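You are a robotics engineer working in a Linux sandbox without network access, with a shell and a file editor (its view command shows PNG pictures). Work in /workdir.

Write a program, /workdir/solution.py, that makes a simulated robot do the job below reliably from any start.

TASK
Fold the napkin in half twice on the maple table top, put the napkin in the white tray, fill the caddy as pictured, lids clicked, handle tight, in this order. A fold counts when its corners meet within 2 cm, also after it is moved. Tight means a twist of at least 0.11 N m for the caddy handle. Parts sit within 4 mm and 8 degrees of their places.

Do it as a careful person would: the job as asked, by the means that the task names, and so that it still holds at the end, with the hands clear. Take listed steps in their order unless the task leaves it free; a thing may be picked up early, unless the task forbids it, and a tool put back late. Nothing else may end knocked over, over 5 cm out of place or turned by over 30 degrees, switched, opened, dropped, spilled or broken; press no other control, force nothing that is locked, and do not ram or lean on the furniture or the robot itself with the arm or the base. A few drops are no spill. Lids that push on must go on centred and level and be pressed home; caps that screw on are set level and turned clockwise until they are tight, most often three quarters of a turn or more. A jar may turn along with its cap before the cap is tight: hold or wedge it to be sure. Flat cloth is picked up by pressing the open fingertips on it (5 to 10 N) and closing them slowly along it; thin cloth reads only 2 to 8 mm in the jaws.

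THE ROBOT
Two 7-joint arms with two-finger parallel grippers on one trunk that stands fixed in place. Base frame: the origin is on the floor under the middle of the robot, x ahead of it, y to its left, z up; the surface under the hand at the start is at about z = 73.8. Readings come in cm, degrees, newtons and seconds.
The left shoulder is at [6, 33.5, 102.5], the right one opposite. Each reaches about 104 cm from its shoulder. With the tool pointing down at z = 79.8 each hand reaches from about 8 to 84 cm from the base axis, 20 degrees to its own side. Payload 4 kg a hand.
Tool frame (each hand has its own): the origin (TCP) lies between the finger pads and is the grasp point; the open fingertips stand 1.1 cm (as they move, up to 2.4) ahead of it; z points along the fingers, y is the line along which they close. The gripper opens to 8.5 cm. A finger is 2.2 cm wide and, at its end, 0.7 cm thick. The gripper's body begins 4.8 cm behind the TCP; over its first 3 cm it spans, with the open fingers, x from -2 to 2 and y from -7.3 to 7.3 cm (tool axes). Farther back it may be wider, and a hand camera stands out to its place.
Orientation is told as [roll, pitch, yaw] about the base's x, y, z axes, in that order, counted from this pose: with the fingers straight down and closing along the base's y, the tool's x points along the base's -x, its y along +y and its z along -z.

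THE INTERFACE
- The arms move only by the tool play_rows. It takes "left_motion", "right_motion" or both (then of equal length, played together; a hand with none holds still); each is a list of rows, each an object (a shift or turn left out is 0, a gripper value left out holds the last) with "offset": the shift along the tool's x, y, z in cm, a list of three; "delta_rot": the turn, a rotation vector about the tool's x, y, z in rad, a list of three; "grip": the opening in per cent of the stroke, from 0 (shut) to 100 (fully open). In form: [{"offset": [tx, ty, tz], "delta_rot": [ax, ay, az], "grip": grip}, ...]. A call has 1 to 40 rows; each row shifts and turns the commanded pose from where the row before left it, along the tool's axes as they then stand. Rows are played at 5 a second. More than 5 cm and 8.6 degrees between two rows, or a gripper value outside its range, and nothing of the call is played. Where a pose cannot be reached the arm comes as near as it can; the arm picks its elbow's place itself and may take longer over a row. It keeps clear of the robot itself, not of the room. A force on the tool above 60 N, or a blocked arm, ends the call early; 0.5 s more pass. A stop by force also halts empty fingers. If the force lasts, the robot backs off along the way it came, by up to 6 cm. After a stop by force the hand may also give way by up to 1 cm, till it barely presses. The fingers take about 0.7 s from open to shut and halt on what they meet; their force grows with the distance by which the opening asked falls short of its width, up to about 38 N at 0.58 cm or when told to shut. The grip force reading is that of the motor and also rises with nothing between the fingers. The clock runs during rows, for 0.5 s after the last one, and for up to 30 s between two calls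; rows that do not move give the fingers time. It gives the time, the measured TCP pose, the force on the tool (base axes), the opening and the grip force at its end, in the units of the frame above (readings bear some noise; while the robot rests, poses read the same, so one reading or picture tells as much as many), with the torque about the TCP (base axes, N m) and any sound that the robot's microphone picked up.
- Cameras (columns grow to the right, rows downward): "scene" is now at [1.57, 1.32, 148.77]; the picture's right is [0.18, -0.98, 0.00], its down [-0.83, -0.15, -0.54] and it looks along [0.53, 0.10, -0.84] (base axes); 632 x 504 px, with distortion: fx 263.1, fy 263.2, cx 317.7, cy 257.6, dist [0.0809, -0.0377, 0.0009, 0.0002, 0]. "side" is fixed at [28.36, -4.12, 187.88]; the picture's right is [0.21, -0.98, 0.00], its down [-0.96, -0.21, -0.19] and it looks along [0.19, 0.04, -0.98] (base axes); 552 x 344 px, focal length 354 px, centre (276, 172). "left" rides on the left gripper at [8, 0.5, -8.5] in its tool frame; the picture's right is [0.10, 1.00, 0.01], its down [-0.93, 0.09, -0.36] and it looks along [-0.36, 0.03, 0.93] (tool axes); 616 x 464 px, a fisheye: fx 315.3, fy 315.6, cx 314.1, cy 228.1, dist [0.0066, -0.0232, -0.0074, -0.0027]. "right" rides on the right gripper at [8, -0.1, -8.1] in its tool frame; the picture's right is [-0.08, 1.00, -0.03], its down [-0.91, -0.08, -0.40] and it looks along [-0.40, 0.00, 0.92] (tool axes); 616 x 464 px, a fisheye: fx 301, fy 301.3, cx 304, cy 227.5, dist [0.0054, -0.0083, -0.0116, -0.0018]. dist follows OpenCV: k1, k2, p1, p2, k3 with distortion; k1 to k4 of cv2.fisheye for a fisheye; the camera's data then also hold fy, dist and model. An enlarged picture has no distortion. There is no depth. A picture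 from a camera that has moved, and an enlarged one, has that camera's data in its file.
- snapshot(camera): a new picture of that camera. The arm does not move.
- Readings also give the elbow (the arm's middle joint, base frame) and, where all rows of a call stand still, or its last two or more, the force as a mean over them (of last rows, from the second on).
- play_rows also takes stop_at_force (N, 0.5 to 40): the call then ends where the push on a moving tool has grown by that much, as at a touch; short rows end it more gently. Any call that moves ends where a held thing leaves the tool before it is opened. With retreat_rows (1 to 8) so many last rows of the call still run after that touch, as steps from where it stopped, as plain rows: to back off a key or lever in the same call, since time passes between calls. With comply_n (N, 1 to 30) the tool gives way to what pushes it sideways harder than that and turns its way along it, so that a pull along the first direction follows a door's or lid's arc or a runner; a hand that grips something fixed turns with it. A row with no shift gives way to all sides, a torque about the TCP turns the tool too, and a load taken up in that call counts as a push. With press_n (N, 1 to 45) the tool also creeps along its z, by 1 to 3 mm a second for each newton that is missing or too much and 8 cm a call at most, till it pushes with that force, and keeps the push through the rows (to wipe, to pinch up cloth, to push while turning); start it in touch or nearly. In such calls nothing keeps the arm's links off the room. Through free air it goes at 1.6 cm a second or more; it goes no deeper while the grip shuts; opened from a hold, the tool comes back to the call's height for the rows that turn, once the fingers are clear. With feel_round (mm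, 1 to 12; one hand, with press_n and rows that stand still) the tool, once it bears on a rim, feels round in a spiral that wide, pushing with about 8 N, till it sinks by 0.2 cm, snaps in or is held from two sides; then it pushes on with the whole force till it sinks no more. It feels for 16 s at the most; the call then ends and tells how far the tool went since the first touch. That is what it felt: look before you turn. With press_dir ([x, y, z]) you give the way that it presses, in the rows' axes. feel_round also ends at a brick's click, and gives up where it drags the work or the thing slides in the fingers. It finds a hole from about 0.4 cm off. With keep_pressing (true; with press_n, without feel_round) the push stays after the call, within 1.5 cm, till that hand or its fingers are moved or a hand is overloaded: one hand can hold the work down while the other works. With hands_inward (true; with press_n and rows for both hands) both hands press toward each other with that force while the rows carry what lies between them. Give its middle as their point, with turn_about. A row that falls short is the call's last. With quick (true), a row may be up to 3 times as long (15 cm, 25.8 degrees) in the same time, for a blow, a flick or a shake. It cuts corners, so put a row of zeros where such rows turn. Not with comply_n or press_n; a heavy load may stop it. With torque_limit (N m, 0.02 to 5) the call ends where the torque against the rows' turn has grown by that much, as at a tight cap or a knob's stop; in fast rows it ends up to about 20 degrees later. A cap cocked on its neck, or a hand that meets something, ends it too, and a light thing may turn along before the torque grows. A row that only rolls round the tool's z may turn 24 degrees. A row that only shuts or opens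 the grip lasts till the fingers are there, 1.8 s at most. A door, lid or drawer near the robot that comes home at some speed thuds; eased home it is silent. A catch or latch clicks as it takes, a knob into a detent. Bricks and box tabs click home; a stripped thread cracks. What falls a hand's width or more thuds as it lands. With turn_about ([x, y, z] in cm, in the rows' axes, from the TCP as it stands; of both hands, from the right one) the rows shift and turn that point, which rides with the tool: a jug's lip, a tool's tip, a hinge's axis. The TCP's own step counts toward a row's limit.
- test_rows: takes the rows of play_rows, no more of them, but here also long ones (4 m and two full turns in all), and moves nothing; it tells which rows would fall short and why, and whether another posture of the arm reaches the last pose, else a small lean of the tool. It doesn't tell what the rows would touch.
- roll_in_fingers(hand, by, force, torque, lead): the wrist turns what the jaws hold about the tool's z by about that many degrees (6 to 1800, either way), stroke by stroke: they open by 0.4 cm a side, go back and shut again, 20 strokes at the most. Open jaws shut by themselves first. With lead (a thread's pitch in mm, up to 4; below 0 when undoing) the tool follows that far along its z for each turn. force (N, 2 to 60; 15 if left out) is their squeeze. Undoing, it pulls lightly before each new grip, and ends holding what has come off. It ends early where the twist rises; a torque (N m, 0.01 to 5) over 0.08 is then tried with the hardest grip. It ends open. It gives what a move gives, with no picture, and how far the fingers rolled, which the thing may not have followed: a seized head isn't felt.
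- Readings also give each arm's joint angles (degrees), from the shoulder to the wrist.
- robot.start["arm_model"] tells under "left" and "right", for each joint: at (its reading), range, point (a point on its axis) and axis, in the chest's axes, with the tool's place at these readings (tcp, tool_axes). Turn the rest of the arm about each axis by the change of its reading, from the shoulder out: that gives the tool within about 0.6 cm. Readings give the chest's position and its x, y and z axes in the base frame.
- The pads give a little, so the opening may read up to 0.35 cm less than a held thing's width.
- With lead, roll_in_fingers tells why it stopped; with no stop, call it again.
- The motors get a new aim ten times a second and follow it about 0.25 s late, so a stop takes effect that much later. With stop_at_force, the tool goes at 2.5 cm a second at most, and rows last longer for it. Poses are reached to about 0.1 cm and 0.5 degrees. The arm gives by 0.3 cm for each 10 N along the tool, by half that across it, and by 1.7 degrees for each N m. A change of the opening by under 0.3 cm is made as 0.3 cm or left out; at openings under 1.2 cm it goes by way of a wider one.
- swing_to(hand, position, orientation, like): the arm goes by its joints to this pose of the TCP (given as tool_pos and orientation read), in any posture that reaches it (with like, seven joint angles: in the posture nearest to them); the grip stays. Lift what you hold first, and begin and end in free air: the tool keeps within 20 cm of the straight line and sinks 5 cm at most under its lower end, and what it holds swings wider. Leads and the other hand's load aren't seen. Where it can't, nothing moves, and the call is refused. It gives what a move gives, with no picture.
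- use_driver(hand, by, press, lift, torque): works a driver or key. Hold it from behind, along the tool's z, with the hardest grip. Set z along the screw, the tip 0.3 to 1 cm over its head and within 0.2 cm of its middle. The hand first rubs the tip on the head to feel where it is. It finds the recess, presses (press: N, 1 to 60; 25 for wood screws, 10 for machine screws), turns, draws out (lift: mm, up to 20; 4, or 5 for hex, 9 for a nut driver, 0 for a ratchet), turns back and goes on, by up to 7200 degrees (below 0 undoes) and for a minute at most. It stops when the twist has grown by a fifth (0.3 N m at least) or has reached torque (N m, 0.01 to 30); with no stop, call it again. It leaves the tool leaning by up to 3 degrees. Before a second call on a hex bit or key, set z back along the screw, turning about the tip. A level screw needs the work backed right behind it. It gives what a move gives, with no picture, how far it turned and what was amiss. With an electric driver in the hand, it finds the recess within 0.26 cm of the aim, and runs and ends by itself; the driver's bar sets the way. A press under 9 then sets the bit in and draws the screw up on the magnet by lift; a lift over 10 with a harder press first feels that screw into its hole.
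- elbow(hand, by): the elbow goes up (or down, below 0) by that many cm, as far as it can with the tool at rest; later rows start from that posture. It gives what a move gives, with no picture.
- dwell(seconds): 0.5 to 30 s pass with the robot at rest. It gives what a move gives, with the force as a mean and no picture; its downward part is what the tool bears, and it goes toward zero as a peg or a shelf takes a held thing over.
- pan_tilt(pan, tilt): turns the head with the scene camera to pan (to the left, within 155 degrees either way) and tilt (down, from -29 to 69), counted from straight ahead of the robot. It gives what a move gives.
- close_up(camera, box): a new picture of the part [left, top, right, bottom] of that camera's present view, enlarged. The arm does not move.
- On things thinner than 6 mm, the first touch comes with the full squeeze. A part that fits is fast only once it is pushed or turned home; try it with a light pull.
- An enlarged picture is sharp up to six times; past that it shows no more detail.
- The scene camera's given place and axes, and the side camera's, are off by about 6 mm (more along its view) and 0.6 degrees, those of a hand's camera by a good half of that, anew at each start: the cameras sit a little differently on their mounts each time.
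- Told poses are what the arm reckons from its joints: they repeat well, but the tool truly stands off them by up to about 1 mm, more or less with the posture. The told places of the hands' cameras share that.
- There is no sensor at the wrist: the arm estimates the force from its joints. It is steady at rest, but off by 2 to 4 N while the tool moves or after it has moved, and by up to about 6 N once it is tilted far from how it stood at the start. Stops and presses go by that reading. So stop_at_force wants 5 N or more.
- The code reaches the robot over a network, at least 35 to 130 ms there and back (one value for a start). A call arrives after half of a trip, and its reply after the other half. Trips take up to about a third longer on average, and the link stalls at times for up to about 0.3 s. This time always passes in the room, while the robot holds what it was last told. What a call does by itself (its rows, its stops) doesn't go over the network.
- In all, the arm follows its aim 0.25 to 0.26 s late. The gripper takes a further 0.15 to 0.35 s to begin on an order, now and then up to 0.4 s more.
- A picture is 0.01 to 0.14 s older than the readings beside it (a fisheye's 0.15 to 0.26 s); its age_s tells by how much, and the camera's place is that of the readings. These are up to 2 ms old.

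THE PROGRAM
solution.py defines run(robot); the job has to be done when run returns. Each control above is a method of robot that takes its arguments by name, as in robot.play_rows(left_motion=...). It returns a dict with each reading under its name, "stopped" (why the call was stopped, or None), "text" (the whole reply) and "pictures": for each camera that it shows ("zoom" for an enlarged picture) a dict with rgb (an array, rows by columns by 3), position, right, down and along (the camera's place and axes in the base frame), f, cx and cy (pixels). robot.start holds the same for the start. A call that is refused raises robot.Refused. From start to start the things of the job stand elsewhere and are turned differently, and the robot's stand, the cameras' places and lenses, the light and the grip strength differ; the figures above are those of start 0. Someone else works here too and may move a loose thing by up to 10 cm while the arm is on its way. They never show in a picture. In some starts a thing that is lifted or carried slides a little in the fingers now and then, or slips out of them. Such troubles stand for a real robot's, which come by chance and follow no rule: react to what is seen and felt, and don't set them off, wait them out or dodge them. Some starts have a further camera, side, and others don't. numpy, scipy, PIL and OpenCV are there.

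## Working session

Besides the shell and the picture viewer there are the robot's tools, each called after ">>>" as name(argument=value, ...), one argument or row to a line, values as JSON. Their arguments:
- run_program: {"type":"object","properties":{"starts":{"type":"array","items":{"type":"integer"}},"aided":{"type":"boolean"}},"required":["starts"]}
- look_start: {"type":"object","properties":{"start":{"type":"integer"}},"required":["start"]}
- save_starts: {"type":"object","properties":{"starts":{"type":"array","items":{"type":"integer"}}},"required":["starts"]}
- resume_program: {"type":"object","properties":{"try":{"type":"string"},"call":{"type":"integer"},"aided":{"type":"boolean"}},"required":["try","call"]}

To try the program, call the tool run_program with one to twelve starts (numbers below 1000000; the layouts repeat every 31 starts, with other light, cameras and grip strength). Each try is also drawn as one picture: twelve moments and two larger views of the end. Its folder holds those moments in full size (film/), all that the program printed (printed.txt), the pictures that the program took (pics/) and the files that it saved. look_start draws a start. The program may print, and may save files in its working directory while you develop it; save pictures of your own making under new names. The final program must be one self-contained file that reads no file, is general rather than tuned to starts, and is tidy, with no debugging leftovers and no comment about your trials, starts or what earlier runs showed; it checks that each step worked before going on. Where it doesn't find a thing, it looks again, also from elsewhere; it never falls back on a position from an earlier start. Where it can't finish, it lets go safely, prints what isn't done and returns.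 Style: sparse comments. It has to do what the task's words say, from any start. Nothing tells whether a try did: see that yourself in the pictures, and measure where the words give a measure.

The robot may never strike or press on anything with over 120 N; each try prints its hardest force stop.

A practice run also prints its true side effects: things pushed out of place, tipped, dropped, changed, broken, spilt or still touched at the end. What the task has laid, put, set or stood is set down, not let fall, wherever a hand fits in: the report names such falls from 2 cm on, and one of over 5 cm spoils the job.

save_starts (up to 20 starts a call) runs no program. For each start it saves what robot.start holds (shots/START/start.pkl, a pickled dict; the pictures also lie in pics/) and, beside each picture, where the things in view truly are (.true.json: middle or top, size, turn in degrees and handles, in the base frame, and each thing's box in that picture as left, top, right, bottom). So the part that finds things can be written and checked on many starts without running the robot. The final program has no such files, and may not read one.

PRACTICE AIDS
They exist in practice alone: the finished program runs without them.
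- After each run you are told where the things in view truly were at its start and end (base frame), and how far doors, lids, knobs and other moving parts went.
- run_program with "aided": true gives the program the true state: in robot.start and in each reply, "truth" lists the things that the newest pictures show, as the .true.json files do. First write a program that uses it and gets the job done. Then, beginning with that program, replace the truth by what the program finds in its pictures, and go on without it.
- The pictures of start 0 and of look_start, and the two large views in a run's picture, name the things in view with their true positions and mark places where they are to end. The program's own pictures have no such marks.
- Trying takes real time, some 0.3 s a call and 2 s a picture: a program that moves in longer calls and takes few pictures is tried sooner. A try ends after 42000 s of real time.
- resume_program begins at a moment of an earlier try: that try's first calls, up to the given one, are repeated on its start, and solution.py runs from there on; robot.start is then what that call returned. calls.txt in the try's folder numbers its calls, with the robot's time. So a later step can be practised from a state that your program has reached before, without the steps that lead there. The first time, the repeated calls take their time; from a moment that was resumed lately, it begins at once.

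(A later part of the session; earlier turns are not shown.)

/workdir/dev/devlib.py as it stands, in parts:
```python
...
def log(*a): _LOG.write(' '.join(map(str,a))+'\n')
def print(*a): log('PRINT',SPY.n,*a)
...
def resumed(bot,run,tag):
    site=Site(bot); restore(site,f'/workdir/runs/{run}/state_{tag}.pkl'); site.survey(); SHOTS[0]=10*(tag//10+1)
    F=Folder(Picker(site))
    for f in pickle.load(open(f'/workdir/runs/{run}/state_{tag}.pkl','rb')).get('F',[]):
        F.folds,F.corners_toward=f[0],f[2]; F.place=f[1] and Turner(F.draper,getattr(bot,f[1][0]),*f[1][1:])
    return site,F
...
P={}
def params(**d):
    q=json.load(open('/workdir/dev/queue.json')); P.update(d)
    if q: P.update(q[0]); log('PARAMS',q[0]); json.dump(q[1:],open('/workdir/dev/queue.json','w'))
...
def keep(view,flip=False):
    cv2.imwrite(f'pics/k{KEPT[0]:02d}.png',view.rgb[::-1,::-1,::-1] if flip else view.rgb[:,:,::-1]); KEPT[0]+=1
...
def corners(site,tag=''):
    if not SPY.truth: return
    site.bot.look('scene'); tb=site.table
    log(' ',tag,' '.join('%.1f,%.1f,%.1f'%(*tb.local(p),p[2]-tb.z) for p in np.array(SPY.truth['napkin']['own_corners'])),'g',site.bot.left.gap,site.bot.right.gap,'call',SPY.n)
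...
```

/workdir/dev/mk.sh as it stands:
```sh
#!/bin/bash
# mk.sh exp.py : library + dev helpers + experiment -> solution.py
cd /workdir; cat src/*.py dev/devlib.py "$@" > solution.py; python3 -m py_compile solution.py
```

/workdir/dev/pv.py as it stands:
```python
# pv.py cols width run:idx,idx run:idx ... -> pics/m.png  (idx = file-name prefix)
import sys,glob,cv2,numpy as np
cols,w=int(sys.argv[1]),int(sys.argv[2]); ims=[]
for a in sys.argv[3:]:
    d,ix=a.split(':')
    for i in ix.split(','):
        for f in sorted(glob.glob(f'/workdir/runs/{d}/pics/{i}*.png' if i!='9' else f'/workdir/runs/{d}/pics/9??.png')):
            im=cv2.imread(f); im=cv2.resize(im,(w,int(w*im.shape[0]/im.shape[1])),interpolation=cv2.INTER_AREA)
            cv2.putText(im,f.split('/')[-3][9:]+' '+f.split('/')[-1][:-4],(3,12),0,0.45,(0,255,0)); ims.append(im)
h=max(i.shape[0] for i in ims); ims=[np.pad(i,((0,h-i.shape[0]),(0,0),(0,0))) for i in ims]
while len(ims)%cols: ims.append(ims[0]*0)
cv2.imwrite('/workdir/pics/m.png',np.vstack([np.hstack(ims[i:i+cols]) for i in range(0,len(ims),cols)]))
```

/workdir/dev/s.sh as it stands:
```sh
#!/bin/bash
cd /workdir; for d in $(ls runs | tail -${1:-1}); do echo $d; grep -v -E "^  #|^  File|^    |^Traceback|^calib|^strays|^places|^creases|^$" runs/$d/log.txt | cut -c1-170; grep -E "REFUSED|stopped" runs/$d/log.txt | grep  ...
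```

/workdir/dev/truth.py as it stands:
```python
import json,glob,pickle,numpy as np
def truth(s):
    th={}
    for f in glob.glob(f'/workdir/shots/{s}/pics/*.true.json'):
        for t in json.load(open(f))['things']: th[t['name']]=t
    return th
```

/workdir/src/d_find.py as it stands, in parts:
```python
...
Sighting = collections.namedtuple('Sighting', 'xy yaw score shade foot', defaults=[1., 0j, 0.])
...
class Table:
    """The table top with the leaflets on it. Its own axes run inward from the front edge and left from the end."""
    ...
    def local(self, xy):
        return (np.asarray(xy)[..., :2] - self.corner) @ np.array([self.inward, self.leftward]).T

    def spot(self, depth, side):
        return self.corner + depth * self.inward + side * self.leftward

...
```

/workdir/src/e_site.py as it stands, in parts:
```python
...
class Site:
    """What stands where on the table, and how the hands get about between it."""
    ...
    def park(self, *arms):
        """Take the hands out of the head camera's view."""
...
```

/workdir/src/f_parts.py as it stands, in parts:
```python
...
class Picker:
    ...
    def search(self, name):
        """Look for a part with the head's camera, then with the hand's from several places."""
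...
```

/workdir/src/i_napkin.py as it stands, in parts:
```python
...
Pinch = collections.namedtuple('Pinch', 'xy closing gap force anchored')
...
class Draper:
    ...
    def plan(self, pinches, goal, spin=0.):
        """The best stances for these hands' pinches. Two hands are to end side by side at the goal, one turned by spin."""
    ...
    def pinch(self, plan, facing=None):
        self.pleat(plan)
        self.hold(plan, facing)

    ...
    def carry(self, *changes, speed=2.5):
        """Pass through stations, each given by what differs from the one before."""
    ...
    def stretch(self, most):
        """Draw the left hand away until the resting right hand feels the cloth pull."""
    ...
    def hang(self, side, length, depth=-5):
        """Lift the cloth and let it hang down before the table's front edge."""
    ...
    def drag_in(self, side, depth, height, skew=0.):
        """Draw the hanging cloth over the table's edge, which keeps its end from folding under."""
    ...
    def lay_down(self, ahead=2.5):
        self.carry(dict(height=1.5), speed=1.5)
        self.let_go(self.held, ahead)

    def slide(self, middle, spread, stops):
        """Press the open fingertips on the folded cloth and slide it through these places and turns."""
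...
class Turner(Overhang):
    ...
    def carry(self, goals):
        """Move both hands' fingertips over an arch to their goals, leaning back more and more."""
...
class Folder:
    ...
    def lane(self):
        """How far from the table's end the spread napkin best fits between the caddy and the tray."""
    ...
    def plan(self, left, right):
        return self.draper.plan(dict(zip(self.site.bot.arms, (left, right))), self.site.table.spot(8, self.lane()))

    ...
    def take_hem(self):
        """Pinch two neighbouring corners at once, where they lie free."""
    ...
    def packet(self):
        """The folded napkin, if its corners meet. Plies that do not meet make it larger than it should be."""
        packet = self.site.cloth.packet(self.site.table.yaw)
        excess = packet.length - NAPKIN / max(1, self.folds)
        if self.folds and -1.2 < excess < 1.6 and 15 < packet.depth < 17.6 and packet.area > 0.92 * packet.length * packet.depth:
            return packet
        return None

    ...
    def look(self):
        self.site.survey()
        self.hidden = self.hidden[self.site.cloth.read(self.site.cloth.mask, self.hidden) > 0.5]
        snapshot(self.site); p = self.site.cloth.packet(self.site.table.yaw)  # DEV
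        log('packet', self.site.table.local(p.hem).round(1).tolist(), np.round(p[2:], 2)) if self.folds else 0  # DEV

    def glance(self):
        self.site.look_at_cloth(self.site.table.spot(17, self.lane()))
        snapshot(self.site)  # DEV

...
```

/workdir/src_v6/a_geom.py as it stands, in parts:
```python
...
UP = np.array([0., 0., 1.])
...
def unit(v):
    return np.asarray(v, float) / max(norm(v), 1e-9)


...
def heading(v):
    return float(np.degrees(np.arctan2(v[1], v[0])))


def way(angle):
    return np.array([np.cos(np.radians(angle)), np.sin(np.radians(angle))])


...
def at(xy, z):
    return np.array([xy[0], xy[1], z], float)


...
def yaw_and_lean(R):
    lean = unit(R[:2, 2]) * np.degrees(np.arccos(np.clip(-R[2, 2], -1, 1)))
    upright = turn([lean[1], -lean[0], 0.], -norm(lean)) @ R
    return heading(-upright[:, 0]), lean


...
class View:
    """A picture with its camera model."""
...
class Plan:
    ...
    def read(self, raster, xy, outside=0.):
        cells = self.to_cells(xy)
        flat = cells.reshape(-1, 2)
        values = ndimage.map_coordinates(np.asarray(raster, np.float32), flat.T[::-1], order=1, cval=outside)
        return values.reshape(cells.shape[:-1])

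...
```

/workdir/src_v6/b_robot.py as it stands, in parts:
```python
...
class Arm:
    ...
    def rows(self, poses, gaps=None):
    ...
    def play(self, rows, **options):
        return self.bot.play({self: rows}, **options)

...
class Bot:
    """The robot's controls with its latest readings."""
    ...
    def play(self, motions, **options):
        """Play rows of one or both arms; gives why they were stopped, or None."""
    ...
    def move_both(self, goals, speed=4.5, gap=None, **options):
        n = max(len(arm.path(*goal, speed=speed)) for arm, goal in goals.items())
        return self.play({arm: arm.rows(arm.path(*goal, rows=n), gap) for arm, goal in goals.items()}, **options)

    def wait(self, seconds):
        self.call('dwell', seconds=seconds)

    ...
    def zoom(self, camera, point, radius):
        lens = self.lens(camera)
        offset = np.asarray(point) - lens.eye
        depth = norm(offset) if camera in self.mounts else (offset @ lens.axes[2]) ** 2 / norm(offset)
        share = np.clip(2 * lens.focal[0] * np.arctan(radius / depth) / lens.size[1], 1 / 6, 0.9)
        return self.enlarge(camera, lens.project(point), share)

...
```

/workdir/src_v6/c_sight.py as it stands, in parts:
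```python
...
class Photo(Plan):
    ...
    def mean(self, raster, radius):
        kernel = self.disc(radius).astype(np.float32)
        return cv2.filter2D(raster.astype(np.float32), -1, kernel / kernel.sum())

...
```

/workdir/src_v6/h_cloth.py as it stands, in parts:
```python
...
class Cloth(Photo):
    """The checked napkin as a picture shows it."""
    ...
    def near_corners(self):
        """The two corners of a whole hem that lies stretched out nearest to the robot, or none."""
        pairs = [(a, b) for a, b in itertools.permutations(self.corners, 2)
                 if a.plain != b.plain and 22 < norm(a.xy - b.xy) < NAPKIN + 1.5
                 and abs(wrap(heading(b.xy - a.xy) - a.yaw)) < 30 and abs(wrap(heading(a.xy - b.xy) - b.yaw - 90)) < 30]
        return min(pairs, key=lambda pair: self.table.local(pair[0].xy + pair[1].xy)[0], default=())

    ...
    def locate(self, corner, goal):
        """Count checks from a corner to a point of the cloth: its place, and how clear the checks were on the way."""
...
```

>>> resume_program(
  try="083_start29",
  call=120,
  aided=true,
)

```text
start 29: the program ran to its end; ended at 278 s after 35 calls; force stops 0; side effects: none; picture: runs/093_start29/film.png
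truly, at the start (base frame, cm): napkin middle [48.3, 6.0, 76.9], its own corners [[44.6, 18.7, 76.2], [42.5, 8.9, 74.8], [57.5, -2.0, 74.8], [43.6, 9.2, 79.1]], 21% lying open; maple table top top [60.6, 42.9, 74.8], turned -93.0 degrees; tray top [55.7, 34.8, 75.2], turned -122.0 degrees; sprinkle caddy middle [51.9, -22.0, 76.6], turned -96.0 degrees; pink sprinkle shaker middle [33.8, -16.0, 77.8], turned 10.0 degrees; blue sprinkle shaker middle [39.4, -23.1, 77.8], turned 50.0 degrees; yellow sprinkle shaker middle [27.3, 1.8, 77.8], turned -50.0 degrees; purple sprinkle shaker middle [41.0, -36.0, 77.8], turned -99.0 degrees; pink shaker lid middle [37.1, 4.9, 75.5], turned 48.0 degrees; blue shaker lid middle [55.6, -33.0, 75.5], turned -99.0 degrees; yellow shaker lid middle [34.6, -10.1, 75.5], turned -133.0 degrees; purple shaker lid middle [30.5, -22.2, 75.5], turned 132.0 degrees; caddy handle middle [29.9, -31.8, 76.2], turned 25.0 degrees; white tray middle [55.7, 34.8, 75.8], turned -122.0 degrees; caddy leaflet middle [75.0, -10.0, 88.0], turned -91.0 degrees
truly, at the end (base frame, cm): napkin middle [31.5, 13.4, 74.9], its own corners [[23.2, 29.3, 73.5], [25.4, -2.7, 74.8], [25.7, -3.4, 74.8], [22.8, 27.7, 73.8]], 51% lying open; maple table top top [60.6, 42.9, 74.8], turned -93.0 degrees; tray top [55.7, 34.8, 75.2], turned -122.0 degrees; sprinkle caddy middle [51.9, -22.0, 76.6], turned -96.0 degrees; pink sprinkle shaker middle [48.1, -33.3, 77.8], turned -23.0 degrees; blue sprinkle shaker middle [39.4, -23.1, 77.8], turned 50.0 degrees; yellow sprinkle shaker middle [39.2, -30.0, 77.8], turned -53.0 degrees; purple sprinkle shaker middle [41.0, -36.0, 77.8], turned -99.0 degrees; pink shaker lid middle [61.9, -35.0, 75.5], turned -14.0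 degrees; blue shaker lid middle [55.6, -33.0, 75.5], turned -99.0 degrees; yellow shaker lid middle [36.0, -34.8, 75.5], turned -176.0 degrees; purple shaker lid middle [30.5, -22.2, 75.5], turned 132.0 degrees; caddy handle middle [29.9, -31.8, 76.2], turned 25.0 degrees; white pack middle [36.7, 57.6, 75.8], turned -116.0 degrees; pink pack middle [40.0, 65.0, 75.8], turned -91.0 degrees; blue pack middle [53.1, 57.8, 75.8], turned -101.0 degrees
```

>>> resume_program(
  try="083_start29",
  call=120,
  aided=true,
)

```text
start 29: the program ran to its end; ended at 278 s after 35 calls; force stops 0; side effects: none; picture: runs/094_start29/film.png
truly, at the start (base frame, cm): napkin middle [48.3, 6.0, 76.9], its own corners [[44.6, 18.7, 76.2], [42.5, 8.9, 74.8], [57.5, -2.0, 74.8], [43.6, 9.2, 79.1]], 21% lying open; maple table top top [60.6, 42.9, 74.8], turned -93.0 degrees; tray top [55.7, 34.8, 75.2], turned -122.0 degrees; sprinkle caddy middle [51.9, -22.0, 76.6], turned -96.0 degrees; pink sprinkle shaker middle [33.8, -16.0, 77.8], turned 10.0 degrees; blue sprinkle shaker middle [39.4, -23.1, 77.8], turned 50.0 degrees; yellow sprinkle shaker middle [27.3, 1.8, 77.8], turned -50.0 degrees; purple sprinkle shaker middle [41.0, -36.0, 77.8], turned -99.0 degrees; pink shaker lid middle [37.1, 4.9, 75.5], turned 48.0 degrees; blue shaker lid middle [55.6, -33.0, 75.5], turned -99.0 degrees; yellow shaker lid middle [34.6, -10.1, 75.5], turned -133.0 degrees; purple shaker lid middle [30.5, -22.2, 75.5], turned 132.0 degrees; caddy handle middle [29.9, -31.8, 76.2], turned 25.0 degrees; white tray middle [55.7, 34.8, 75.8], turned -122.0 degrees; caddy leaflet middle [75.0, -10.0, 88.0], turned -91.0 degrees
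truly, at the end (base frame, cm): napkin middle [31.7, 13.4, 74.9], its own corners [[23.0, 29.0, 73.4], [26.3, -2.9, 74.8], [26.0, -3.5, 74.9], [22.8, 27.7, 73.8]], 51% lying open; maple table top top [60.6, 42.9, 74.8], turned -93.0 degrees; tray top [55.7, 34.8, 75.2], turned -122.0 degrees; sprinkle caddy middle [51.9, -22.0, 76.6], turned -96.0 degrees; pink sprinkle shaker middle [48.1, -33.3, 77.8], turned -23.0 degrees; blue sprinkle shaker middle [39.4, -23.1, 77.8], turned 50.0 degrees; yellow sprinkle shaker middle [39.2, -30.0, 77.8], turned -53.0 degrees; purple sprinkle shaker middle [41.0, -36.0, 77.8], turned -99.0 degrees; pink shaker lid middle [61.9, -35.0, 75.5], turned -14.0 degrees; blue shaker lid middle [55.6, -33.0, 75.5], turned -99.0 degrees; yellow shaker lid middle [36.0, -34.8, 75.5], turned -176.0 degrees; purple shaker lid middle [30.5, -22.2, 75.5], turned 132.0 degrees; caddy handle middle [29.9, -31.8, 76.2], turned 25.0 degrees; white pack middle [36.7, 57.6, 75.8], turned -116.0 degrees; pink pack middle [40.0, 65.0, 75.8], turned -91.0 degrees; blue pack middle [53.1, 57.8, 75.8], turned -101.0 degrees
```

```bash
cd /workdir && dev/s.sh 2 && python3 dev/pv.py 4 450 $(ls runs | tail -2 | sed 's/$/:k/') && echo ok
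```

```text
093_start29
PARAMS {}
clear [np.float64(1.01), np.float64(1.02)]
pinched 3 [('left', [15.3, 58.5], 0.56), ('right', [14.6, 29.1], 0.56)]
stretched 28.7 -> 31.1 pull 1.0 8
HANG 1.8,16.3,-14.5 2.1,-15.3,-14.6 -0.0,-16.1,-14.5 0.0,15.2,-14.7
NAP 10 call 154 0.51 -1.8,68.4,-1.3 1.9,36.5,0.0 2.3,35.9,0.0 -2.1,66.8,-1.0 near [1.7 0.8 0.8 1.7] spread 32.8
[ 31.15  16.28 519.41]
 t277.7 
094_start29
PARAMS {'off': [0.35, -0.35]}
clear [np.float64(1.01), np.float64(1.02)]
pinched 3 [('left', [15.7, 58.5], 0.6), ('right', [14.3, 29.1], 0.68)]
stretched 28.8 -> 31.1 pull 1.1 8
HANG 1.6,16.5,-14.3 1.2,-15.2,-14.8 0.4,-15.8,-14.8 0.1,15.6,-14.5
NAP 10 call 154 0.51 -1.9,68.1,-1.4 2.8,36.4,0.0 2.6,35.8,0.1 -2.1,66.8,-1.0 near [1.4 0.7 0.7 1.4] spread 32.7
[ 31.1   16.26 520.36]
 t277.3 
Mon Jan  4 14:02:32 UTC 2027
ok
```

View /workdir/pics/m.png

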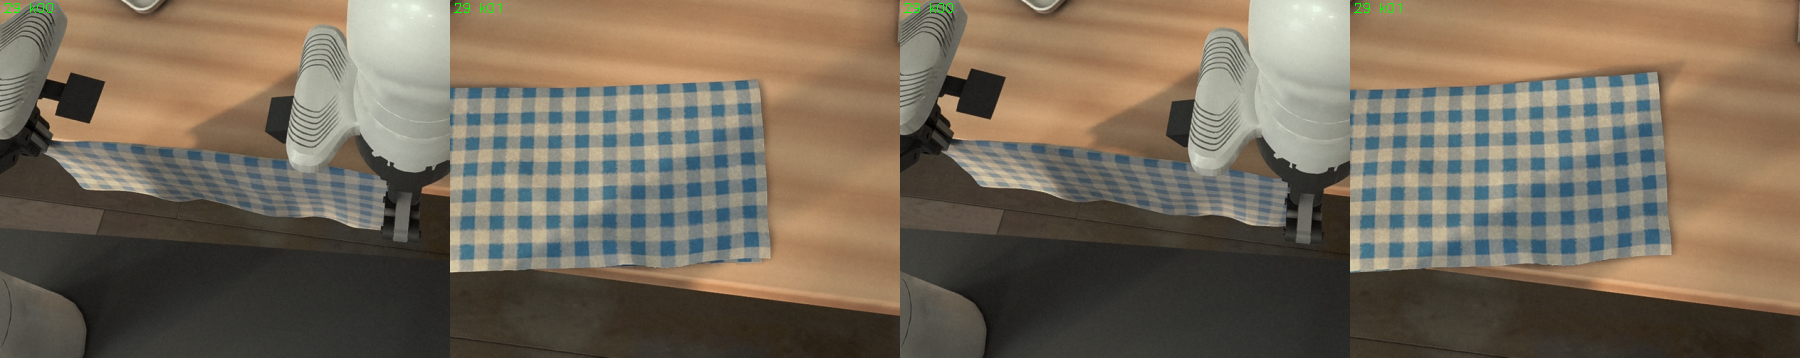

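```bash
cd /workdir
cat > dev/u4.py <<'E'
def hang2(site,tag):
    b=site.bot; tb=site.table; m=np.mean([a.tip for a in b.arms],0); b.wait(0.5); b.look('scene'); c=np.array(SPY.truth['napkin']['own_corners']); t=np.abs(tb.local(c)[:,1]-tb.local(m)[1])
    log(tag,' '.join('%.1f,%.1f,%.1f'%(*(tb.local(p)-tb.local(m)),p[2]-m[2]) for p in c),'shear %.2f'%((t[0]+t[2]-t[1]-t[3])/2),b.left.gap,b.right.gap)
@guarded
def run(bot):
    params(run='083_start29',tag=5,inset=0.85,gap=4.7,bias=0.13,off=(0,0))
    site,F=resumed(bot,P['run'],P['tag']); tb=site.table; L,R=bot.arms; D=F.draper
    cs=site.cloth.near_corners()
    ends=[site.cloth.locate(c,np.array([2.7,16])[::o]) for c,o in zip(cs,(1,-1))]
    a,b=ends[0][0],ends[1][0]; u=unit(a-b); k=2.7-P['inset']
    pin=[Pinch(xy+(o-P['bias'])*tb.inward,heading(u)+90,P['gap'],14,False) for xy,o in zip((a+k*u,b-k*u),P['off'])]
    D.pinch(min(F.plan(*pin),F.plan(*pin[::-1]),key=lambda p:p.cost)); lane=F.lane()
    D.hang(lane,26,8); D.stretch(D.station.span+2.5); w=D.station.span-0.3; hang2(site,'first')
    for tilt in (14,-14):
        D.carry(*[dict(tilt=t,span=np.sqrt(w*w-t*t)) for t in (tilt/2,tilt)]); hang2(site,tilt)
        D.carry(*[dict(tilt=t,span=np.sqrt(w*w-t*t)) for t in (tilt/2,0)]); hang2(site,0)
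    for name,d in (('sideways',at(tb.leftward,0)),('updown',UP),('fore',at(tb.inward,0))):
        bot.play({x:x.rows([(x.pos+q*d,x.axes) for q in (4.9,0,4.9,0,4.9,0,0,0)]) for x in bot.arms}); hang2(site,name)
    D.carry(dict(xy=tb.spot(-5,lane))); D.drag_in(lane,17,1.5); corners(site,'in'); D.lay_down()
    F.glance(); keep(bot.zoom('scene',at(tb.spot(8,F.lane()),tb.z),15)); log(np.round(site.cloth.packet(tb.yaw)[2:],2))
E
dev/mk.sh dev/u4.py; echo '[]' > dev/queue.json
```

```text
(no output)
```

>>> resume_program(
  try="083_start29",
  call=120,
  aided=true,
)

```text
start 29: the program ran to its end; ended at 300 s after 59 calls; force stops 0; side effects: none; picture: runs/095_start29/film.png
truly, at the start (base frame, cm): napkin middle [48.3, 6.0, 76.9], its own corners [[44.6, 18.7, 76.2], [42.5, 8.9, 74.8], [57.5, -2.0, 74.8], [43.6, 9.2, 79.1]], 21% lying open; maple table top top [60.6, 42.9, 74.8], turned -93.0 degrees; tray top [55.7, 34.8, 75.2], turned -122.0 degrees; sprinkle caddy middle [51.9, -22.0, 76.6], turned -96.0 degrees; pink sprinkle shaker middle [33.8, -16.0, 77.8], turned 10.0 degrees; blue sprinkle shaker middle [39.4, -23.1, 77.8], turned 50.0 degrees; yellow sprinkle shaker middle [27.3, 1.8, 77.8], turned -50.0 degrees; purple sprinkle shaker middle [41.0, -36.0, 77.8], turned -99.0 degrees; pink shaker lid middle [37.1, 4.9, 75.5], turned 48.0 degrees; blue shaker lid middle [55.6, -33.0, 75.5], turned -99.0 degrees; yellow shaker lid middle [34.6, -10.1, 75.5], turned -133.0 degrees; purple shaker lid middle [30.5, -22.2, 75.5], turned 132.0 degrees; caddy handle middle [29.9, -31.8, 76.2], turned 25.0 degrees; white tray middle [55.7, 34.8, 75.8], turned -122.0 degrees; caddy leaflet middle [75.0, -10.0, 88.0],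 turned -91.0 degrees
truly, at the end (base frame, cm): napkin middle [34.2, 4.0, 74.9], its own corners [[27.8, 21.0, 74.8], [26.4, -11.3, 74.8], [26.0, -11.9, 74.9], [27.3, 19.7, 74.9]], 50% lying open; maple table top top [60.6, 42.9, 74.8], turned -93.0 degrees; tray top [55.7, 34.8, 75.2], turned -122.0 degrees; sprinkle caddy middle [51.9, -22.0, 76.6], turned -96.0 degrees; pink sprinkle shaker middle [48.1, -33.3, 77.8], turned -23.0 degrees; blue sprinkle shaker middle [39.4, -23.1, 77.8], turned 50.0 degrees; yellow sprinkle shaker middle [39.2, -30.0, 77.8], turned -53.0 degrees; purple sprinkle shaker middle [41.0, -36.0, 77.8], turned -99.0 degrees; pink shaker lid middle [61.9, -35.0, 75.5], turned -14.0 degrees; blue shaker lid middle [55.6, -33.0, 75.5], turned -99.0 degrees; yellow shaker lid middle [36.0, -34.8, 75.5], turned -176.0 degrees; purple shaker lid middle [30.5, -22.2, 75.5], turned 132.0 degrees; caddy handle middle [29.9, -31.8, 76.2], turned 25.0 degrees; white pack middle [36.7, 57.6, 75.8], turned -116.0 degrees; pink pack middle [40.0, 65.0, 75.8], turned -91.0 degrees; blue pack middle [53.1, 57.8, 75.8], turned -101.0 degrees
```

```bash
cd /workdir && dev/s.sh 1
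```

```text
095_start29
pinched 3 [('left', [15.3, 58.5], 0.56), ('right', [14.6, 29.1], 0.64)]
stretched 28.8 -> 31.2 pull 1.1 8
first 1.7,16.4,-14.4 1.5,-15.3,-14.6 0.1,-16.1,-14.4 0.1,15.2,-14.6 shear 0.97 0.2 0.2
14 1.5,19.2,-5.9 1.4,-7.2,-19.7 -0.1,-8.6,-19.3 -4.8,17.5,-6.0 shear 1.59 0.2 0.2
0 1.6,16.4,-14.4 1.7,-15.2,-14.7 0.3,-16.1,-14.6 -0.1,15.3,-14.6 shear 0.97 0.2 0.2
-14 1.3,8.6,-19.4 5.9,-16.2,-6.0 -3.2,-19.4,-5.7 -0.7,7.4,-19.6 shear 2.21 0.2 0.2
0 1.6,16.4,-14.5 1.8,-15.3,-14.6 0.2,-16.2,-14.5 0.0,15.3,-14.7 shear 0.97 0.2 0.2
sideways 1.6,16.5,-14.6 1.8,-15.3,-14.6 0.2,-16.1,-14.5 0.1,15.4,-14.8 shear 0.97 0.2 0.2
updown 1.6,16.5,-14.5 1.8,-15.3,-14.6 0.2,-16.1,-14.4 0.1,15.3,-14.7 shear 1.02 0.2 0.2
fore 0.8,16.4,-14.6 1.4,-15.3,-14.6 -0.1,-16.1,-14.4 -0.8,15.4,-14.7 shear 0.97 0.2 0.2
  in 3.2,60.3,0.0 3.3,28.0,0.0 3.0,27.4,0.1 2.7,59.0,0.1 g 0.2 0.2 call 172
NAP 10 call 178 0.5 3.2,60.3,0.0 3.3,28.0,0.0 3.0,27.4,0.1 2.8,59.0,0.1 near [1.4 0.7 0.7 1.4] spread 32.9
[ 33.01  16.15 532.35]
 t299.9 
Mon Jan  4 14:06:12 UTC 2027
```

```bash
cd /workdir && cat dev/off.py && cat > dev/vw.py <<'E'
# offline: load(run,tag) -> site with .cloth, truth
import pickle,glob,types
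src=''.join(open(f).read() for f in sorted(glob.glob('/workdir/src/*.py')))
exec(compile(src,'src','exec'))
np.set_printoptions(precision=2,suppress=True,linewidth=200)
def log(*a): pass
def snapshot(*a): pass
class Fake:
    Refused=KeyError
    def __init__(s,k): s.start=pickle.load(open(f'/workdir/dev/starts/{k}.pkl','rb'))
def load(run,tag):
    k=int(run.split('start')[1]); bot=Bot(Fake(k)); site=Site(bot); b=bot
    d=pickle.load(open(f'/workdir/runs/{run}/state_{tag}.pkl','rb'))
    b.errors,b.whites,b.wood=d['errors'],d['whites'],d['wood']; site.table=Table.__new__(Table); site.table.__dict__.update(d['table'])
    site.caddy,site.tray=Sighting(*d['caddy']),Sighting(*d['tray']); site.parts={n:Sighting(*p) for n,p in d['parts'].items()}
    site.fitted,site.ahead,site.arm,site.heap=d['fitted'],d['ahead'],getattr(b,d['arm']),d['heap']
    v,truth=pickle.load(open(f'/workdir/runs/{run}/view_{tag}.pkl','rb')); v['rgb']=cv2.imdecode(v['rgb'],1)
    view=View.__new__(View); view.__dict__.update(v)
    site.cloth=Cloth(site,view,site.table.spot(17,48),36)
    return site,truth
E
cat > /tmp/a.py <<'E'
exec(open('/workdir/dev/vw.py').read())
for run,tag in [('089_start29',10),('092_start29',11),('092_start29',12),('095_start29',10),('087_start10',22)]:
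    site,tr=load(run,tag); c=site.cloth; tb=site.table; L=tb.local(c.xy)
    for s0,s1 in ((3,14),(14,24)):
        m=ndimage.binary_erosion(c.mask,iterations=12)&(L[...,0]>s0)&(L[...,0]<s1)
        if m.sum()<6000: continue
        p=L[m]; v=c.blue[m]-c.blue[m].mean(); out=[]
        for base in (0,90):
            f=lambda x:-abs(v@np.exp(1j*np.pi*(p@way(x[0]))/x[1]))
            x0=min(((base+a,1.165) for a in range(-12,13)),key=f); r=optimize.minimize(f,x0,method='Nelder-Mead').x; out+=list(r)
        print(run,tag,s0,np.round(out,3),'angle %.2f'%(out[2]-out[0]))
E
sed -i '1a from scipy import optimize' /tmp/a.py; python3 /tmp/a.py
```

```text
# offline helpers
import sys,json,glob,os,pickle,cv2,numpy as np
sys.path.insert(0,'/workdir/dev')
from truth import truth
np.set_printoptions(precision=2,suppress=True,linewidth=200)
for f in sorted(glob.glob('/workdir/src/*.py')): exec(open(f).read())
def load(p):
    p=p[:-4] if p.endswith('.png') else p
    d=json.load(open(p+'.json')); d['rgb']=cv2.imread(p+'.png')[:,:,::-1]; return View(d)
def save(im,name='m'): cv2.imwrite(f'/workdir/pics/{name}.png',np.ascontiguousarray(im[:,:,::-1]) if im.ndim==3 else im)
def tile(ims,cols):
    ims=list(ims)
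    while len(ims)%cols: ims.append(ims[0]*0)
    return np.vstack([np.hstack(ims[i:i+cols]) for i in range(0,len(ims),cols)])
def show(view,xy,half,z,outlines=(),n=300):
    P=Plan(xy,half,2*half/(n-1)); im=view.sample(P.points(z)).copy()
    for o in outlines:
        for p in o.points:
            c=np.round(P.to_cells([p.real,p.imag])).astype(int)
            if 0<=c[0]<P.n and 0<=c[1]<P.n: im[c[1],c[0]]=(0,255,0)
    return np.ascontiguousarray(im.transpose(1,0,2)[::-1,::-1])
ok=lambda view,xy,z: np.ones(xy.shape[:-1],bool)
089_start29 10 3 [ 1.72  1.18 93.95  1.14] angle 92.23
089_start29 10 14 [ 1.78  1.19 94.31  1.14] angle 92.54
092_start29 11 3 [ 0.66  1.17 90.39  1.17] angle 89.73
092_start29 11 14 [ 0.76  1.25 91.57  1.2 ] angle 90.80
092_start29 12 3 [ 0.02  1.16 89.64  1.18] angle 89.62
095_start29 10 3 [ 0.39  1.17 92.16  1.18] angle 91.77
087_start10 22 3 [ 3.11  1.24 94.24  1.17] angle 91.14
```

```bash
cd /workdir && python3 - <<'E'
s=open('dev/u4.py').read()
i=s.index("    D.hang(lane,26,8)"); j=s.index("    D.carry(dict(xy=tb.spot(-5,lane)))")
s=s[:i]+"""    D.hang(lane,22,14)
    for w in (28.7,29.6,30.2,30.8,31.4,32,30.2):
        D.carry(dict(span=w)); hang2(site,w); log(R.force)
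    keep(bot.zoom('scene',(L.tip+R.tip)/2-5*UP,14)); keep(bot.zoom('left',L.tip,5)); keep(bot.zoom('right',R.tip,5))
"""+s[j:]
open('dev/u4.py','w').write(s)
E
dev/mk.sh dev/u4.py; echo '[]' > dev/queue.json
```

```text
(no output)
```

>>> resume_program(
  try="083_start29",
  call=120,
  aided=true,
)

```text
start 29: the program ran to its end; ended at 287 s after 52 calls; force stops 0; side effects: none; picture: runs/096_start29/film.png
truly, at the start (base frame, cm): napkin middle [48.3, 6.0, 76.9], its own corners [[44.6, 18.7, 76.2], [42.5, 8.9, 74.8], [57.5, -2.0, 74.8], [43.6, 9.2, 79.1]], 21% lying open; maple table top top [60.6, 42.9, 74.8], turned -93.0 degrees; tray top [55.7, 34.8, 75.2], turned -122.0 degrees; sprinkle caddy middle [51.9, -22.0, 76.6], turned -96.0 degrees; pink sprinkle shaker middle [33.8, -16.0, 77.8], turned 10.0 degrees; blue sprinkle shaker middle [39.4, -23.1, 77.8], turned 50.0 degrees; yellow sprinkle shaker middle [27.3, 1.8, 77.8], turned -50.0 degrees; purple sprinkle shaker middle [41.0, -36.0, 77.8], turned -99.0 degrees; pink shaker lid middle [37.1, 4.9, 75.5], turned 48.0 degrees; blue shaker lid middle [55.6, -33.0, 75.5], turned -99.0 degrees; yellow shaker lid middle [34.6, -10.1, 75.5], turned -133.0 degrees; purple shaker lid middle [30.5, -22.2, 75.5], turned 132.0 degrees; caddy handle middle [29.9, -31.8, 76.2], turned 25.0 degrees; white tray middle [55.7, 34.8, 75.8], turned -122.0 degrees; caddy leaflet middle [75.0, -10.0, 88.0], turned -91.0 degrees
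truly, at the end (base frame, cm): napkin middle [34.0, 3.9, 74.9], its own corners [[28.1, 21.2, 74.8], [25.9, -11.1, 74.8], [25.7, -12.0, 74.8], [27.4, 19.6, 74.9]], 52% lying open; maple table top top [60.6, 42.9, 74.8], turned -93.0 degrees; tray top [55.7, 34.8, 75.2], turned -122.0 degrees; sprinkle caddy middle [51.9, -22.0, 76.6], turned -96.0 degrees; pink sprinkle shaker middle [48.1, -33.3, 77.8], turned -23.0 degrees; blue sprinkle shaker middle [39.4, -23.1, 77.8], turned 50.0 degrees; yellow sprinkle shaker middle [39.2, -30.0, 77.8], turned -53.0 degrees; purple sprinkle shaker middle [41.0, -36.0, 77.8], turned -99.0 degrees; pink shaker lid middle [61.9, -35.0, 75.5], turned -14.0 degrees; blue shaker lid middle [55.6, -33.0, 75.5], turned -99.0 degrees; yellow shaker lid middle [36.0, -34.8, 75.5], turned -176.0 degrees; purple shaker lid middle [30.5, -22.2, 75.5], turned 132.0 degrees; caddy handle middle [29.9, -31.8, 76.2], turned 25.0 degrees; white pack middle [36.7, 57.6, 75.8], turned -116.0 degrees; pink pack middle [40.0, 65.0, 75.8], turned -91.0 degrees; blue pack middle [53.1, 57.8, 75.8], turned -101.0 degrees
```

```bash
cd /workdir && dev/s.sh 1 && python3 dev/pv.py 3 600 $(ls runs | tail -1):k00,k01,k02 && echo ok
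```

```text
096_start29
pinched 3 [('left', [15.3, 58.5], 0.68), ('right', [14.6, 29.1], 0.56)]
28.7 1.3,16.5,-14.5 2.0,-15.1,-14.5 -0.3,-16.1,-14.6 -0.0,15.6,-14.8 shear 0.94 0.2 0.2
[-0.4 -0.2 -0.9]
29.6 1.2,16.6,-14.6 2.2,-15.1,-14.6 0.1,-16.3,-14.7 -0.0,15.6,-14.9 shear 1.08 0.2 0.2
[-0.9  0.3 -1. ]
30.2 1.3,16.5,-14.5 2.1,-15.2,-14.5 0.2,-16.3,-14.7 0.0,15.5,-14.8 shear 1.02 0.2 0.2
[-1.   1.  -0.4]
30.8 1.3,16.4,-14.5 1.9,-15.2,-14.6 0.3,-16.3,-14.6 -0.0,15.3,-14.8 shear 1.07 0.2 0.2
[-1.5  0.6 -1. ]
31.4 1.4,16.4,-14.4 1.7,-15.2,-14.7 0.2,-16.1,-14.6 0.0,15.3,-14.6 shear 1.02 0.2 0.2
[-0.5  2.3 -0.7]
32 1.4,16.3,-14.4 1.6,-15.2,-14.5 0.1,-16.2,-14.3 0.1,15.1,-14.6 shear 1.07 0.2 0.2
[-0.9  6.9 -0.9]
30.2 1.3,16.5,-14.5 1.9,-15.2,-14.6 0.2,-16.3,-14.6 -0.1,15.4,-14.7 shear 1.07 0.2 0.2
[0.1 0.1 0.3]
  in 3.5,60.5,0.0 2.7,28.2,0.0 2.7,27.3,0.0 2.9,58.9,0.1 g 0.2 0.2 call 165
NAP 10 call 171 0.52 3.5,60.5,0.0 2.8,28.2,0.0 2.7,27.3,0.0 2.9,58.9,0.1 near [1.7 0.9 0.9 1.7] spread 33.3
[ 33.22  16.35 533.52]
 t286.5 
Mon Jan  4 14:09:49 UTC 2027
ok
```

View /workdir/pics/m.png

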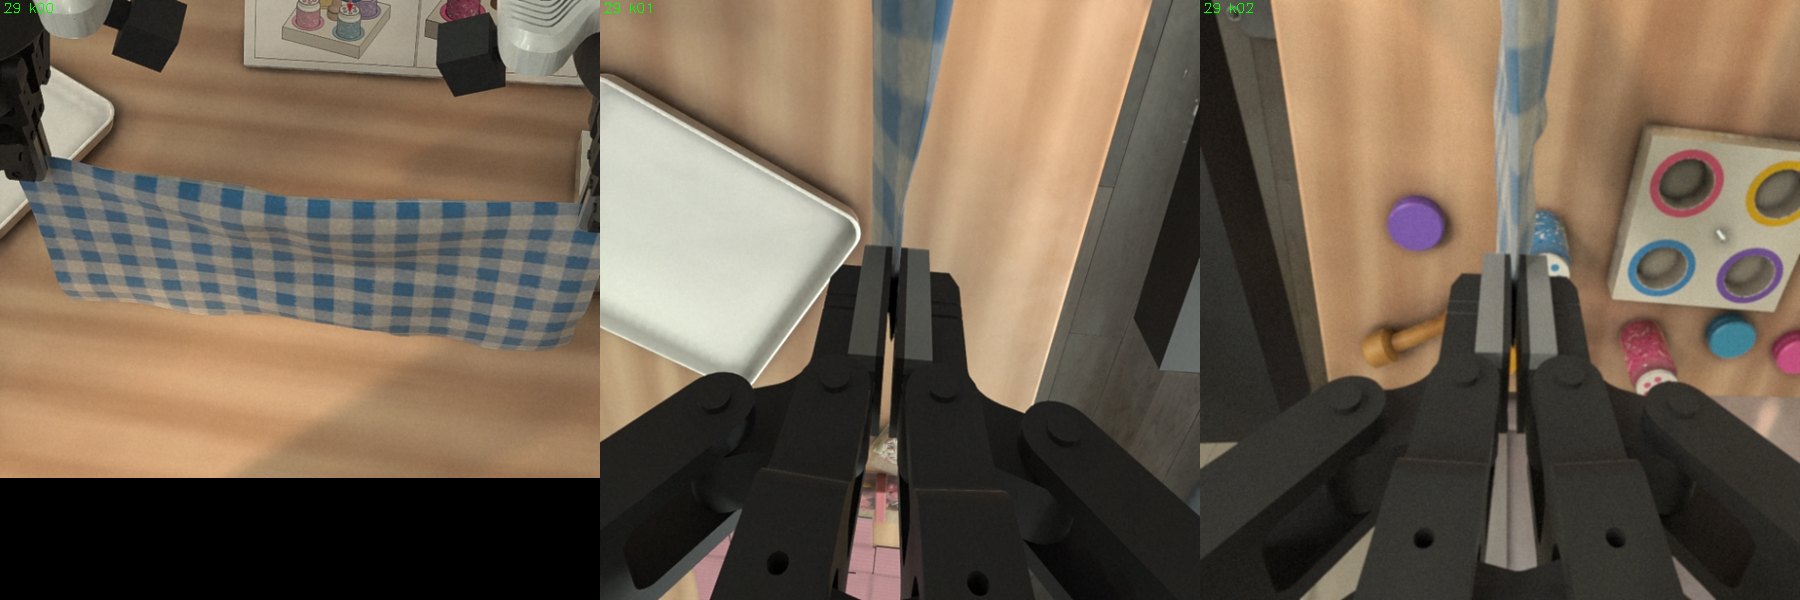

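```bash
cd /workdir
cat > dev/u2.py <<'E'
@guarded
def run(bot):
    params(run='083_start29',tag=5,back=5.5,wiggle=2.5,low=0.8,force=5,open=4.8,top=2.6)
    site,F=resumed(bot,P['run'],P['tag']); tb=site.table; L,R=bot.arms; D=F.draper
    a,b=site.cloth.near_corners(); lane=F.lane()
    if tb.local(a.xy)[0]<0.5:
        m=(a.xy+b.xy)/2+21*tb.inward; D.slide(m,tb.yaw+90,[(m+3*tb.inward,0)]); site.park(); F.glance()
    F.take_hem()
    D.hang(lane,33,8); D.stretch(32); D.carry(dict(xy=tb.spot(-5,lane)))
    D.drag_in(lane,14,5); D.carry(dict(xy=tb.spot(24,lane),height=10,pitch=-10),speed=1.5)
    F.glance(); corners(site,'half'); hem=site.cloth.packet(tb.yaw); log('hem',tb.local(hem.hem).round(1).tolist(),[tb.local(c.xy).round(1).tolist() for c in site.cloth.near_corners()])
    goal=hem.hem.mean(0)+P['back']*way(hem.yaw); w=P['wiggle']
    go=lambda path,speed:D.carry(*[dict(xy=goal+d*way(hem.yaw),height=h,yaw=hem.yaw,pitch=0) for d,h in path],speed=speed)
    go([(13,11.5),(10.5,11),(8,9),(5,6),(0,P['top'])],1.5); corners(site,'over')
    go([(w,P['low']),(0,P['low'])],0.7); corners(site,'down')
    log('tips',[tb.local(x.tip).round(1).tolist() for x in bot.arms],[round(yaw_and_lean(x.axes)[1]@tb.inward) for x in bot.arms])
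    keep(bot.zoom('scene',at(goal+4*tb.inward,tb.z),15))
    gaps=np.linspace(0.2,P['open'],10)
    rows={x:[{}]*6+x.rows([(x.pos-at(way(hem.yaw),0)*max(0,g-0.7)/2,x.axes) for g in [*gaps,gaps[-1]+0.5]],[*gaps,gaps[-1]])[1:] for x in bot.arms}
    for _ in range(3):
        st=bot.play(rows,press_n=P['force'])
        if not st: break
        k=int(re.search(r'row (\d+)',st).group(1)); rows={x:[{}]*2+r[k:] for x,r in rows.items()}
    corners(site,'opened'); D.held={}
    bot.move_both({x:(x.pos+8*UP,None) for x in bot.arms},speed=2); site.park()
    F.folds=1; F.glance(); keep(bot.zoom('scene',at(goal+4*tb.inward,tb.z),15))
E
dev/mk.sh dev/u2.py; echo '[]' > dev/queue.json
```

```text
(no output)
```

>>> resume_program(
  try="083_start29",
  call=120,
  aided=true,
)

```text
start 29: the program ran to its end; ended at 296 s after 46 calls; force stops 0; side effects: none; picture: runs/097_start29/film.png
truly, at the start (base frame, cm): napkin middle [48.3, 6.0, 76.9], its own corners [[44.6, 18.7, 76.2], [42.5, 8.9, 74.8], [57.5, -2.0, 74.8], [43.6, 9.2, 79.1]], 21% lying open; maple table top top [60.6, 42.9, 74.8], turned -93.0 degrees; tray top [55.7, 34.8, 75.2], turned -122.0 degrees; sprinkle caddy middle [51.9, -22.0, 76.6], turned -96.0 degrees; pink sprinkle shaker middle [33.8, -16.0, 77.8], turned 10.0 degrees; blue sprinkle shaker middle [39.4, -23.1, 77.8], turned 50.0 degrees; yellow sprinkle shaker middle [27.3, 1.8, 77.8], turned -50.0 degrees; purple sprinkle shaker middle [41.0, -36.0, 77.8], turned -99.0 degrees; pink shaker lid middle [37.1, 4.9, 75.5], turned 48.0 degrees; blue shaker lid middle [55.6, -33.0, 75.5], turned -99.0 degrees; yellow shaker lid middle [34.6, -10.1, 75.5], turned -133.0 degrees; purple shaker lid middle [30.5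, -22.2, 75.5], turned 132.0 degrees; caddy handle middle [29.9, -31.8, 76.2], turned 25.0 degrees; white tray middle [55.7, 34.8, 75.8], turned -122.0 degrees; caddy leaflet middle [75.0, -10.0, 88.0], turned -91.0 degrees
truly, at the end (base frame, cm): napkin middle [30.0, 3.2, 74.8], its own corners [[22.7, 19.7, 74.5], [21.4, -11.3, 71.8], [26.2, -12.8, 75.1], [29.1, 19.8, 75.2]], 49% lying open; maple table top top [60.6, 42.9, 74.8], turned -93.0 degrees; tray top [55.7, 34.8, 75.2], turned -122.0 degrees; sprinkle caddy middle [51.9, -22.0, 76.6], turned -96.0 degrees; pink sprinkle shaker middle [48.1, -33.3, 77.8], turned -23.0 degrees; blue sprinkle shaker middle [39.4, -23.1, 77.8], turned 50.0 degrees; yellow sprinkle shaker middle [39.2, -30.0, 77.8], turned -53.0 degrees; purple sprinkle shaker middle [41.0, -36.0, 77.8], turned -99.0 degrees; pink shaker lid middle [61.9, -35.0, 75.5], turned -14.0 degrees; blue shaker lid middle [55.6, -33.0, 75.5], turned -99.0 degrees; yellow shaker lid middle [36.0, -34.8, 75.5], turned -176.0 degrees; purple shaker lid middle [30.5, -22.2, 75.5], turned 132.0 degrees; caddy handle middle [29.9, -31.8, 76.2], turned 25.0 degrees; white pack middle [36.7, 57.6, 75.8], turned -116.0 degrees; pink pack middle [40.0, 65.0, 75.8], turned -91.0 degrees; blue pack middle [53.1, 57.8, 75.8], turned -101.0 degrees
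```

```bash
cd /workdir && dev/s.sh 1 && python3 dev/pv.py 2 550 $(ls runs | tail -1):k && echo ok
```

```text
097_start29
slide left 2
NAP 10 call 136 0.89
pinched 12 [('left', [4.0, 58.0], 0.48), ('right', [5.2, 28.4], 0.56)]
stretched 29.6 -> 31.3 pull 0.7 6
NAP 11 call 154 0.65
  half 2.7,58.7,0.3 3.5,27.3,0.0 22.8,27.2,8.9 22.6,59.9,8.7 g 0.2 0.2 call 155
hem [[3.4, 58.8], [3.5, 26.8]] [[2.6, 58.8], [3.4, 27.0]]
  over 3.3,58.7,0.3 3.1,27.3,0.0 7.8,26.4,1.4 8.1,59.2,0.8 g 0.2 0.2 call 157
  down 1.3,58.6,0.3 0.9,27.5,0.0 7.4,26.4,0.4 7.4,59.0,0.1 g 0.2 0.2 call 159
tips [[9.0, 58.3], [9.0, 27.1]] [-1, 0]
  opened -1.8,58.8,0.0 -1.7,27.8,-3.0 2.8,26.4,0.1 2.8,59.1,0.1 g 4.88 4.8 call 162
NAP 12 call 165 0.49
 t295.8 
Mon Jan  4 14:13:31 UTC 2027
ok
```

View /workdir/pics/m.png

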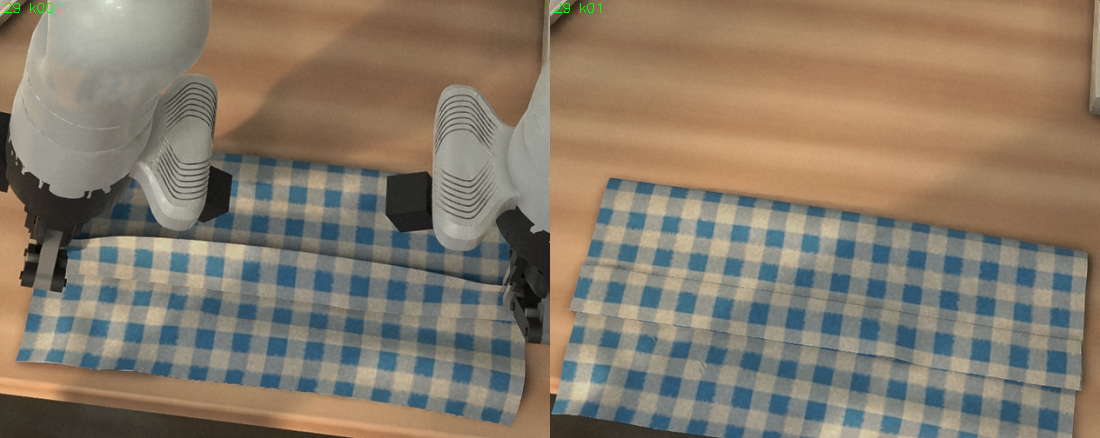

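```bash
cd /workdir
cat > dev/u2.py <<'E'
@guarded
def run(bot):
    params(run='083_start29',tag=5,D=23.8,tip=0.6,top=2.8,low=0.6,open=4.)
    site,F=resumed(bot,P['run'],P['tag']); tb=site.table; L,R=bot.arms; D=F.draper
    a,b=site.cloth.near_corners(); lane=F.lane()
    if tb.local(a.xy)[0]<0.5:
        m=(a.xy+b.xy)/2+21*tb.inward; D.slide(m,tb.yaw+90,[(m+3*tb.inward,0)]); site.park(); F.glance()
    F.take_hem()
    D.hang(lane,33,8); D.stretch(32); D.carry(dict(xy=tb.spot(-5,lane)))
    D.drag_in(lane,P['D'],4.5); corners(site,'half')
    go=lambda path,speed:D.carry(*[dict(xy=tb.spot(P['tip']+d,lane),height=h,pitch=-10) for d,h in path],speed=speed)
    go([(19,8.5),(14,10.7),(11,10.7),(8,9.3),(4.5,6.5),(0,P['top']),(0,P['low'])],1.5); corners(site,'down')
    log('tips',[tb.local(x.tip).round(1).tolist() for x in bot.arms],[round(yaw_and_lean(x.axes)[1]@tb.inward) for x in bot.arms])
    keep(bot.zoom('scene',at(tb.spot(4,lane),tb.z),15))
    gaps=np.linspace(1,P['open'],4)
    bot.play({x:x.rows([(x.pos-at(tb.inward,0)*g/2,x.axes) for g in gaps],gaps) for x in bot.arms})
    corners(site,'opened'); D.held={}
    bot.move_both({x:(x.pos+8*UP,None) for x in bot.arms},speed=2); site.park()
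    F.folds=1; F.glance(); keep(bot.zoom('scene',at(tb.spot(4,lane),tb.z),15))
    m=tb.spot(6,lane); D.slide(m,tb.yaw+90,[(m+5*tb.inward,0)]); site.park()
    F.glance(); keep(bot.zoom('scene',at(tb.spot(8,lane),tb.z),15))
E
dev/mk.sh dev/u2.py; echo '[]' > dev/queue.json
```

```text
(no output)
```

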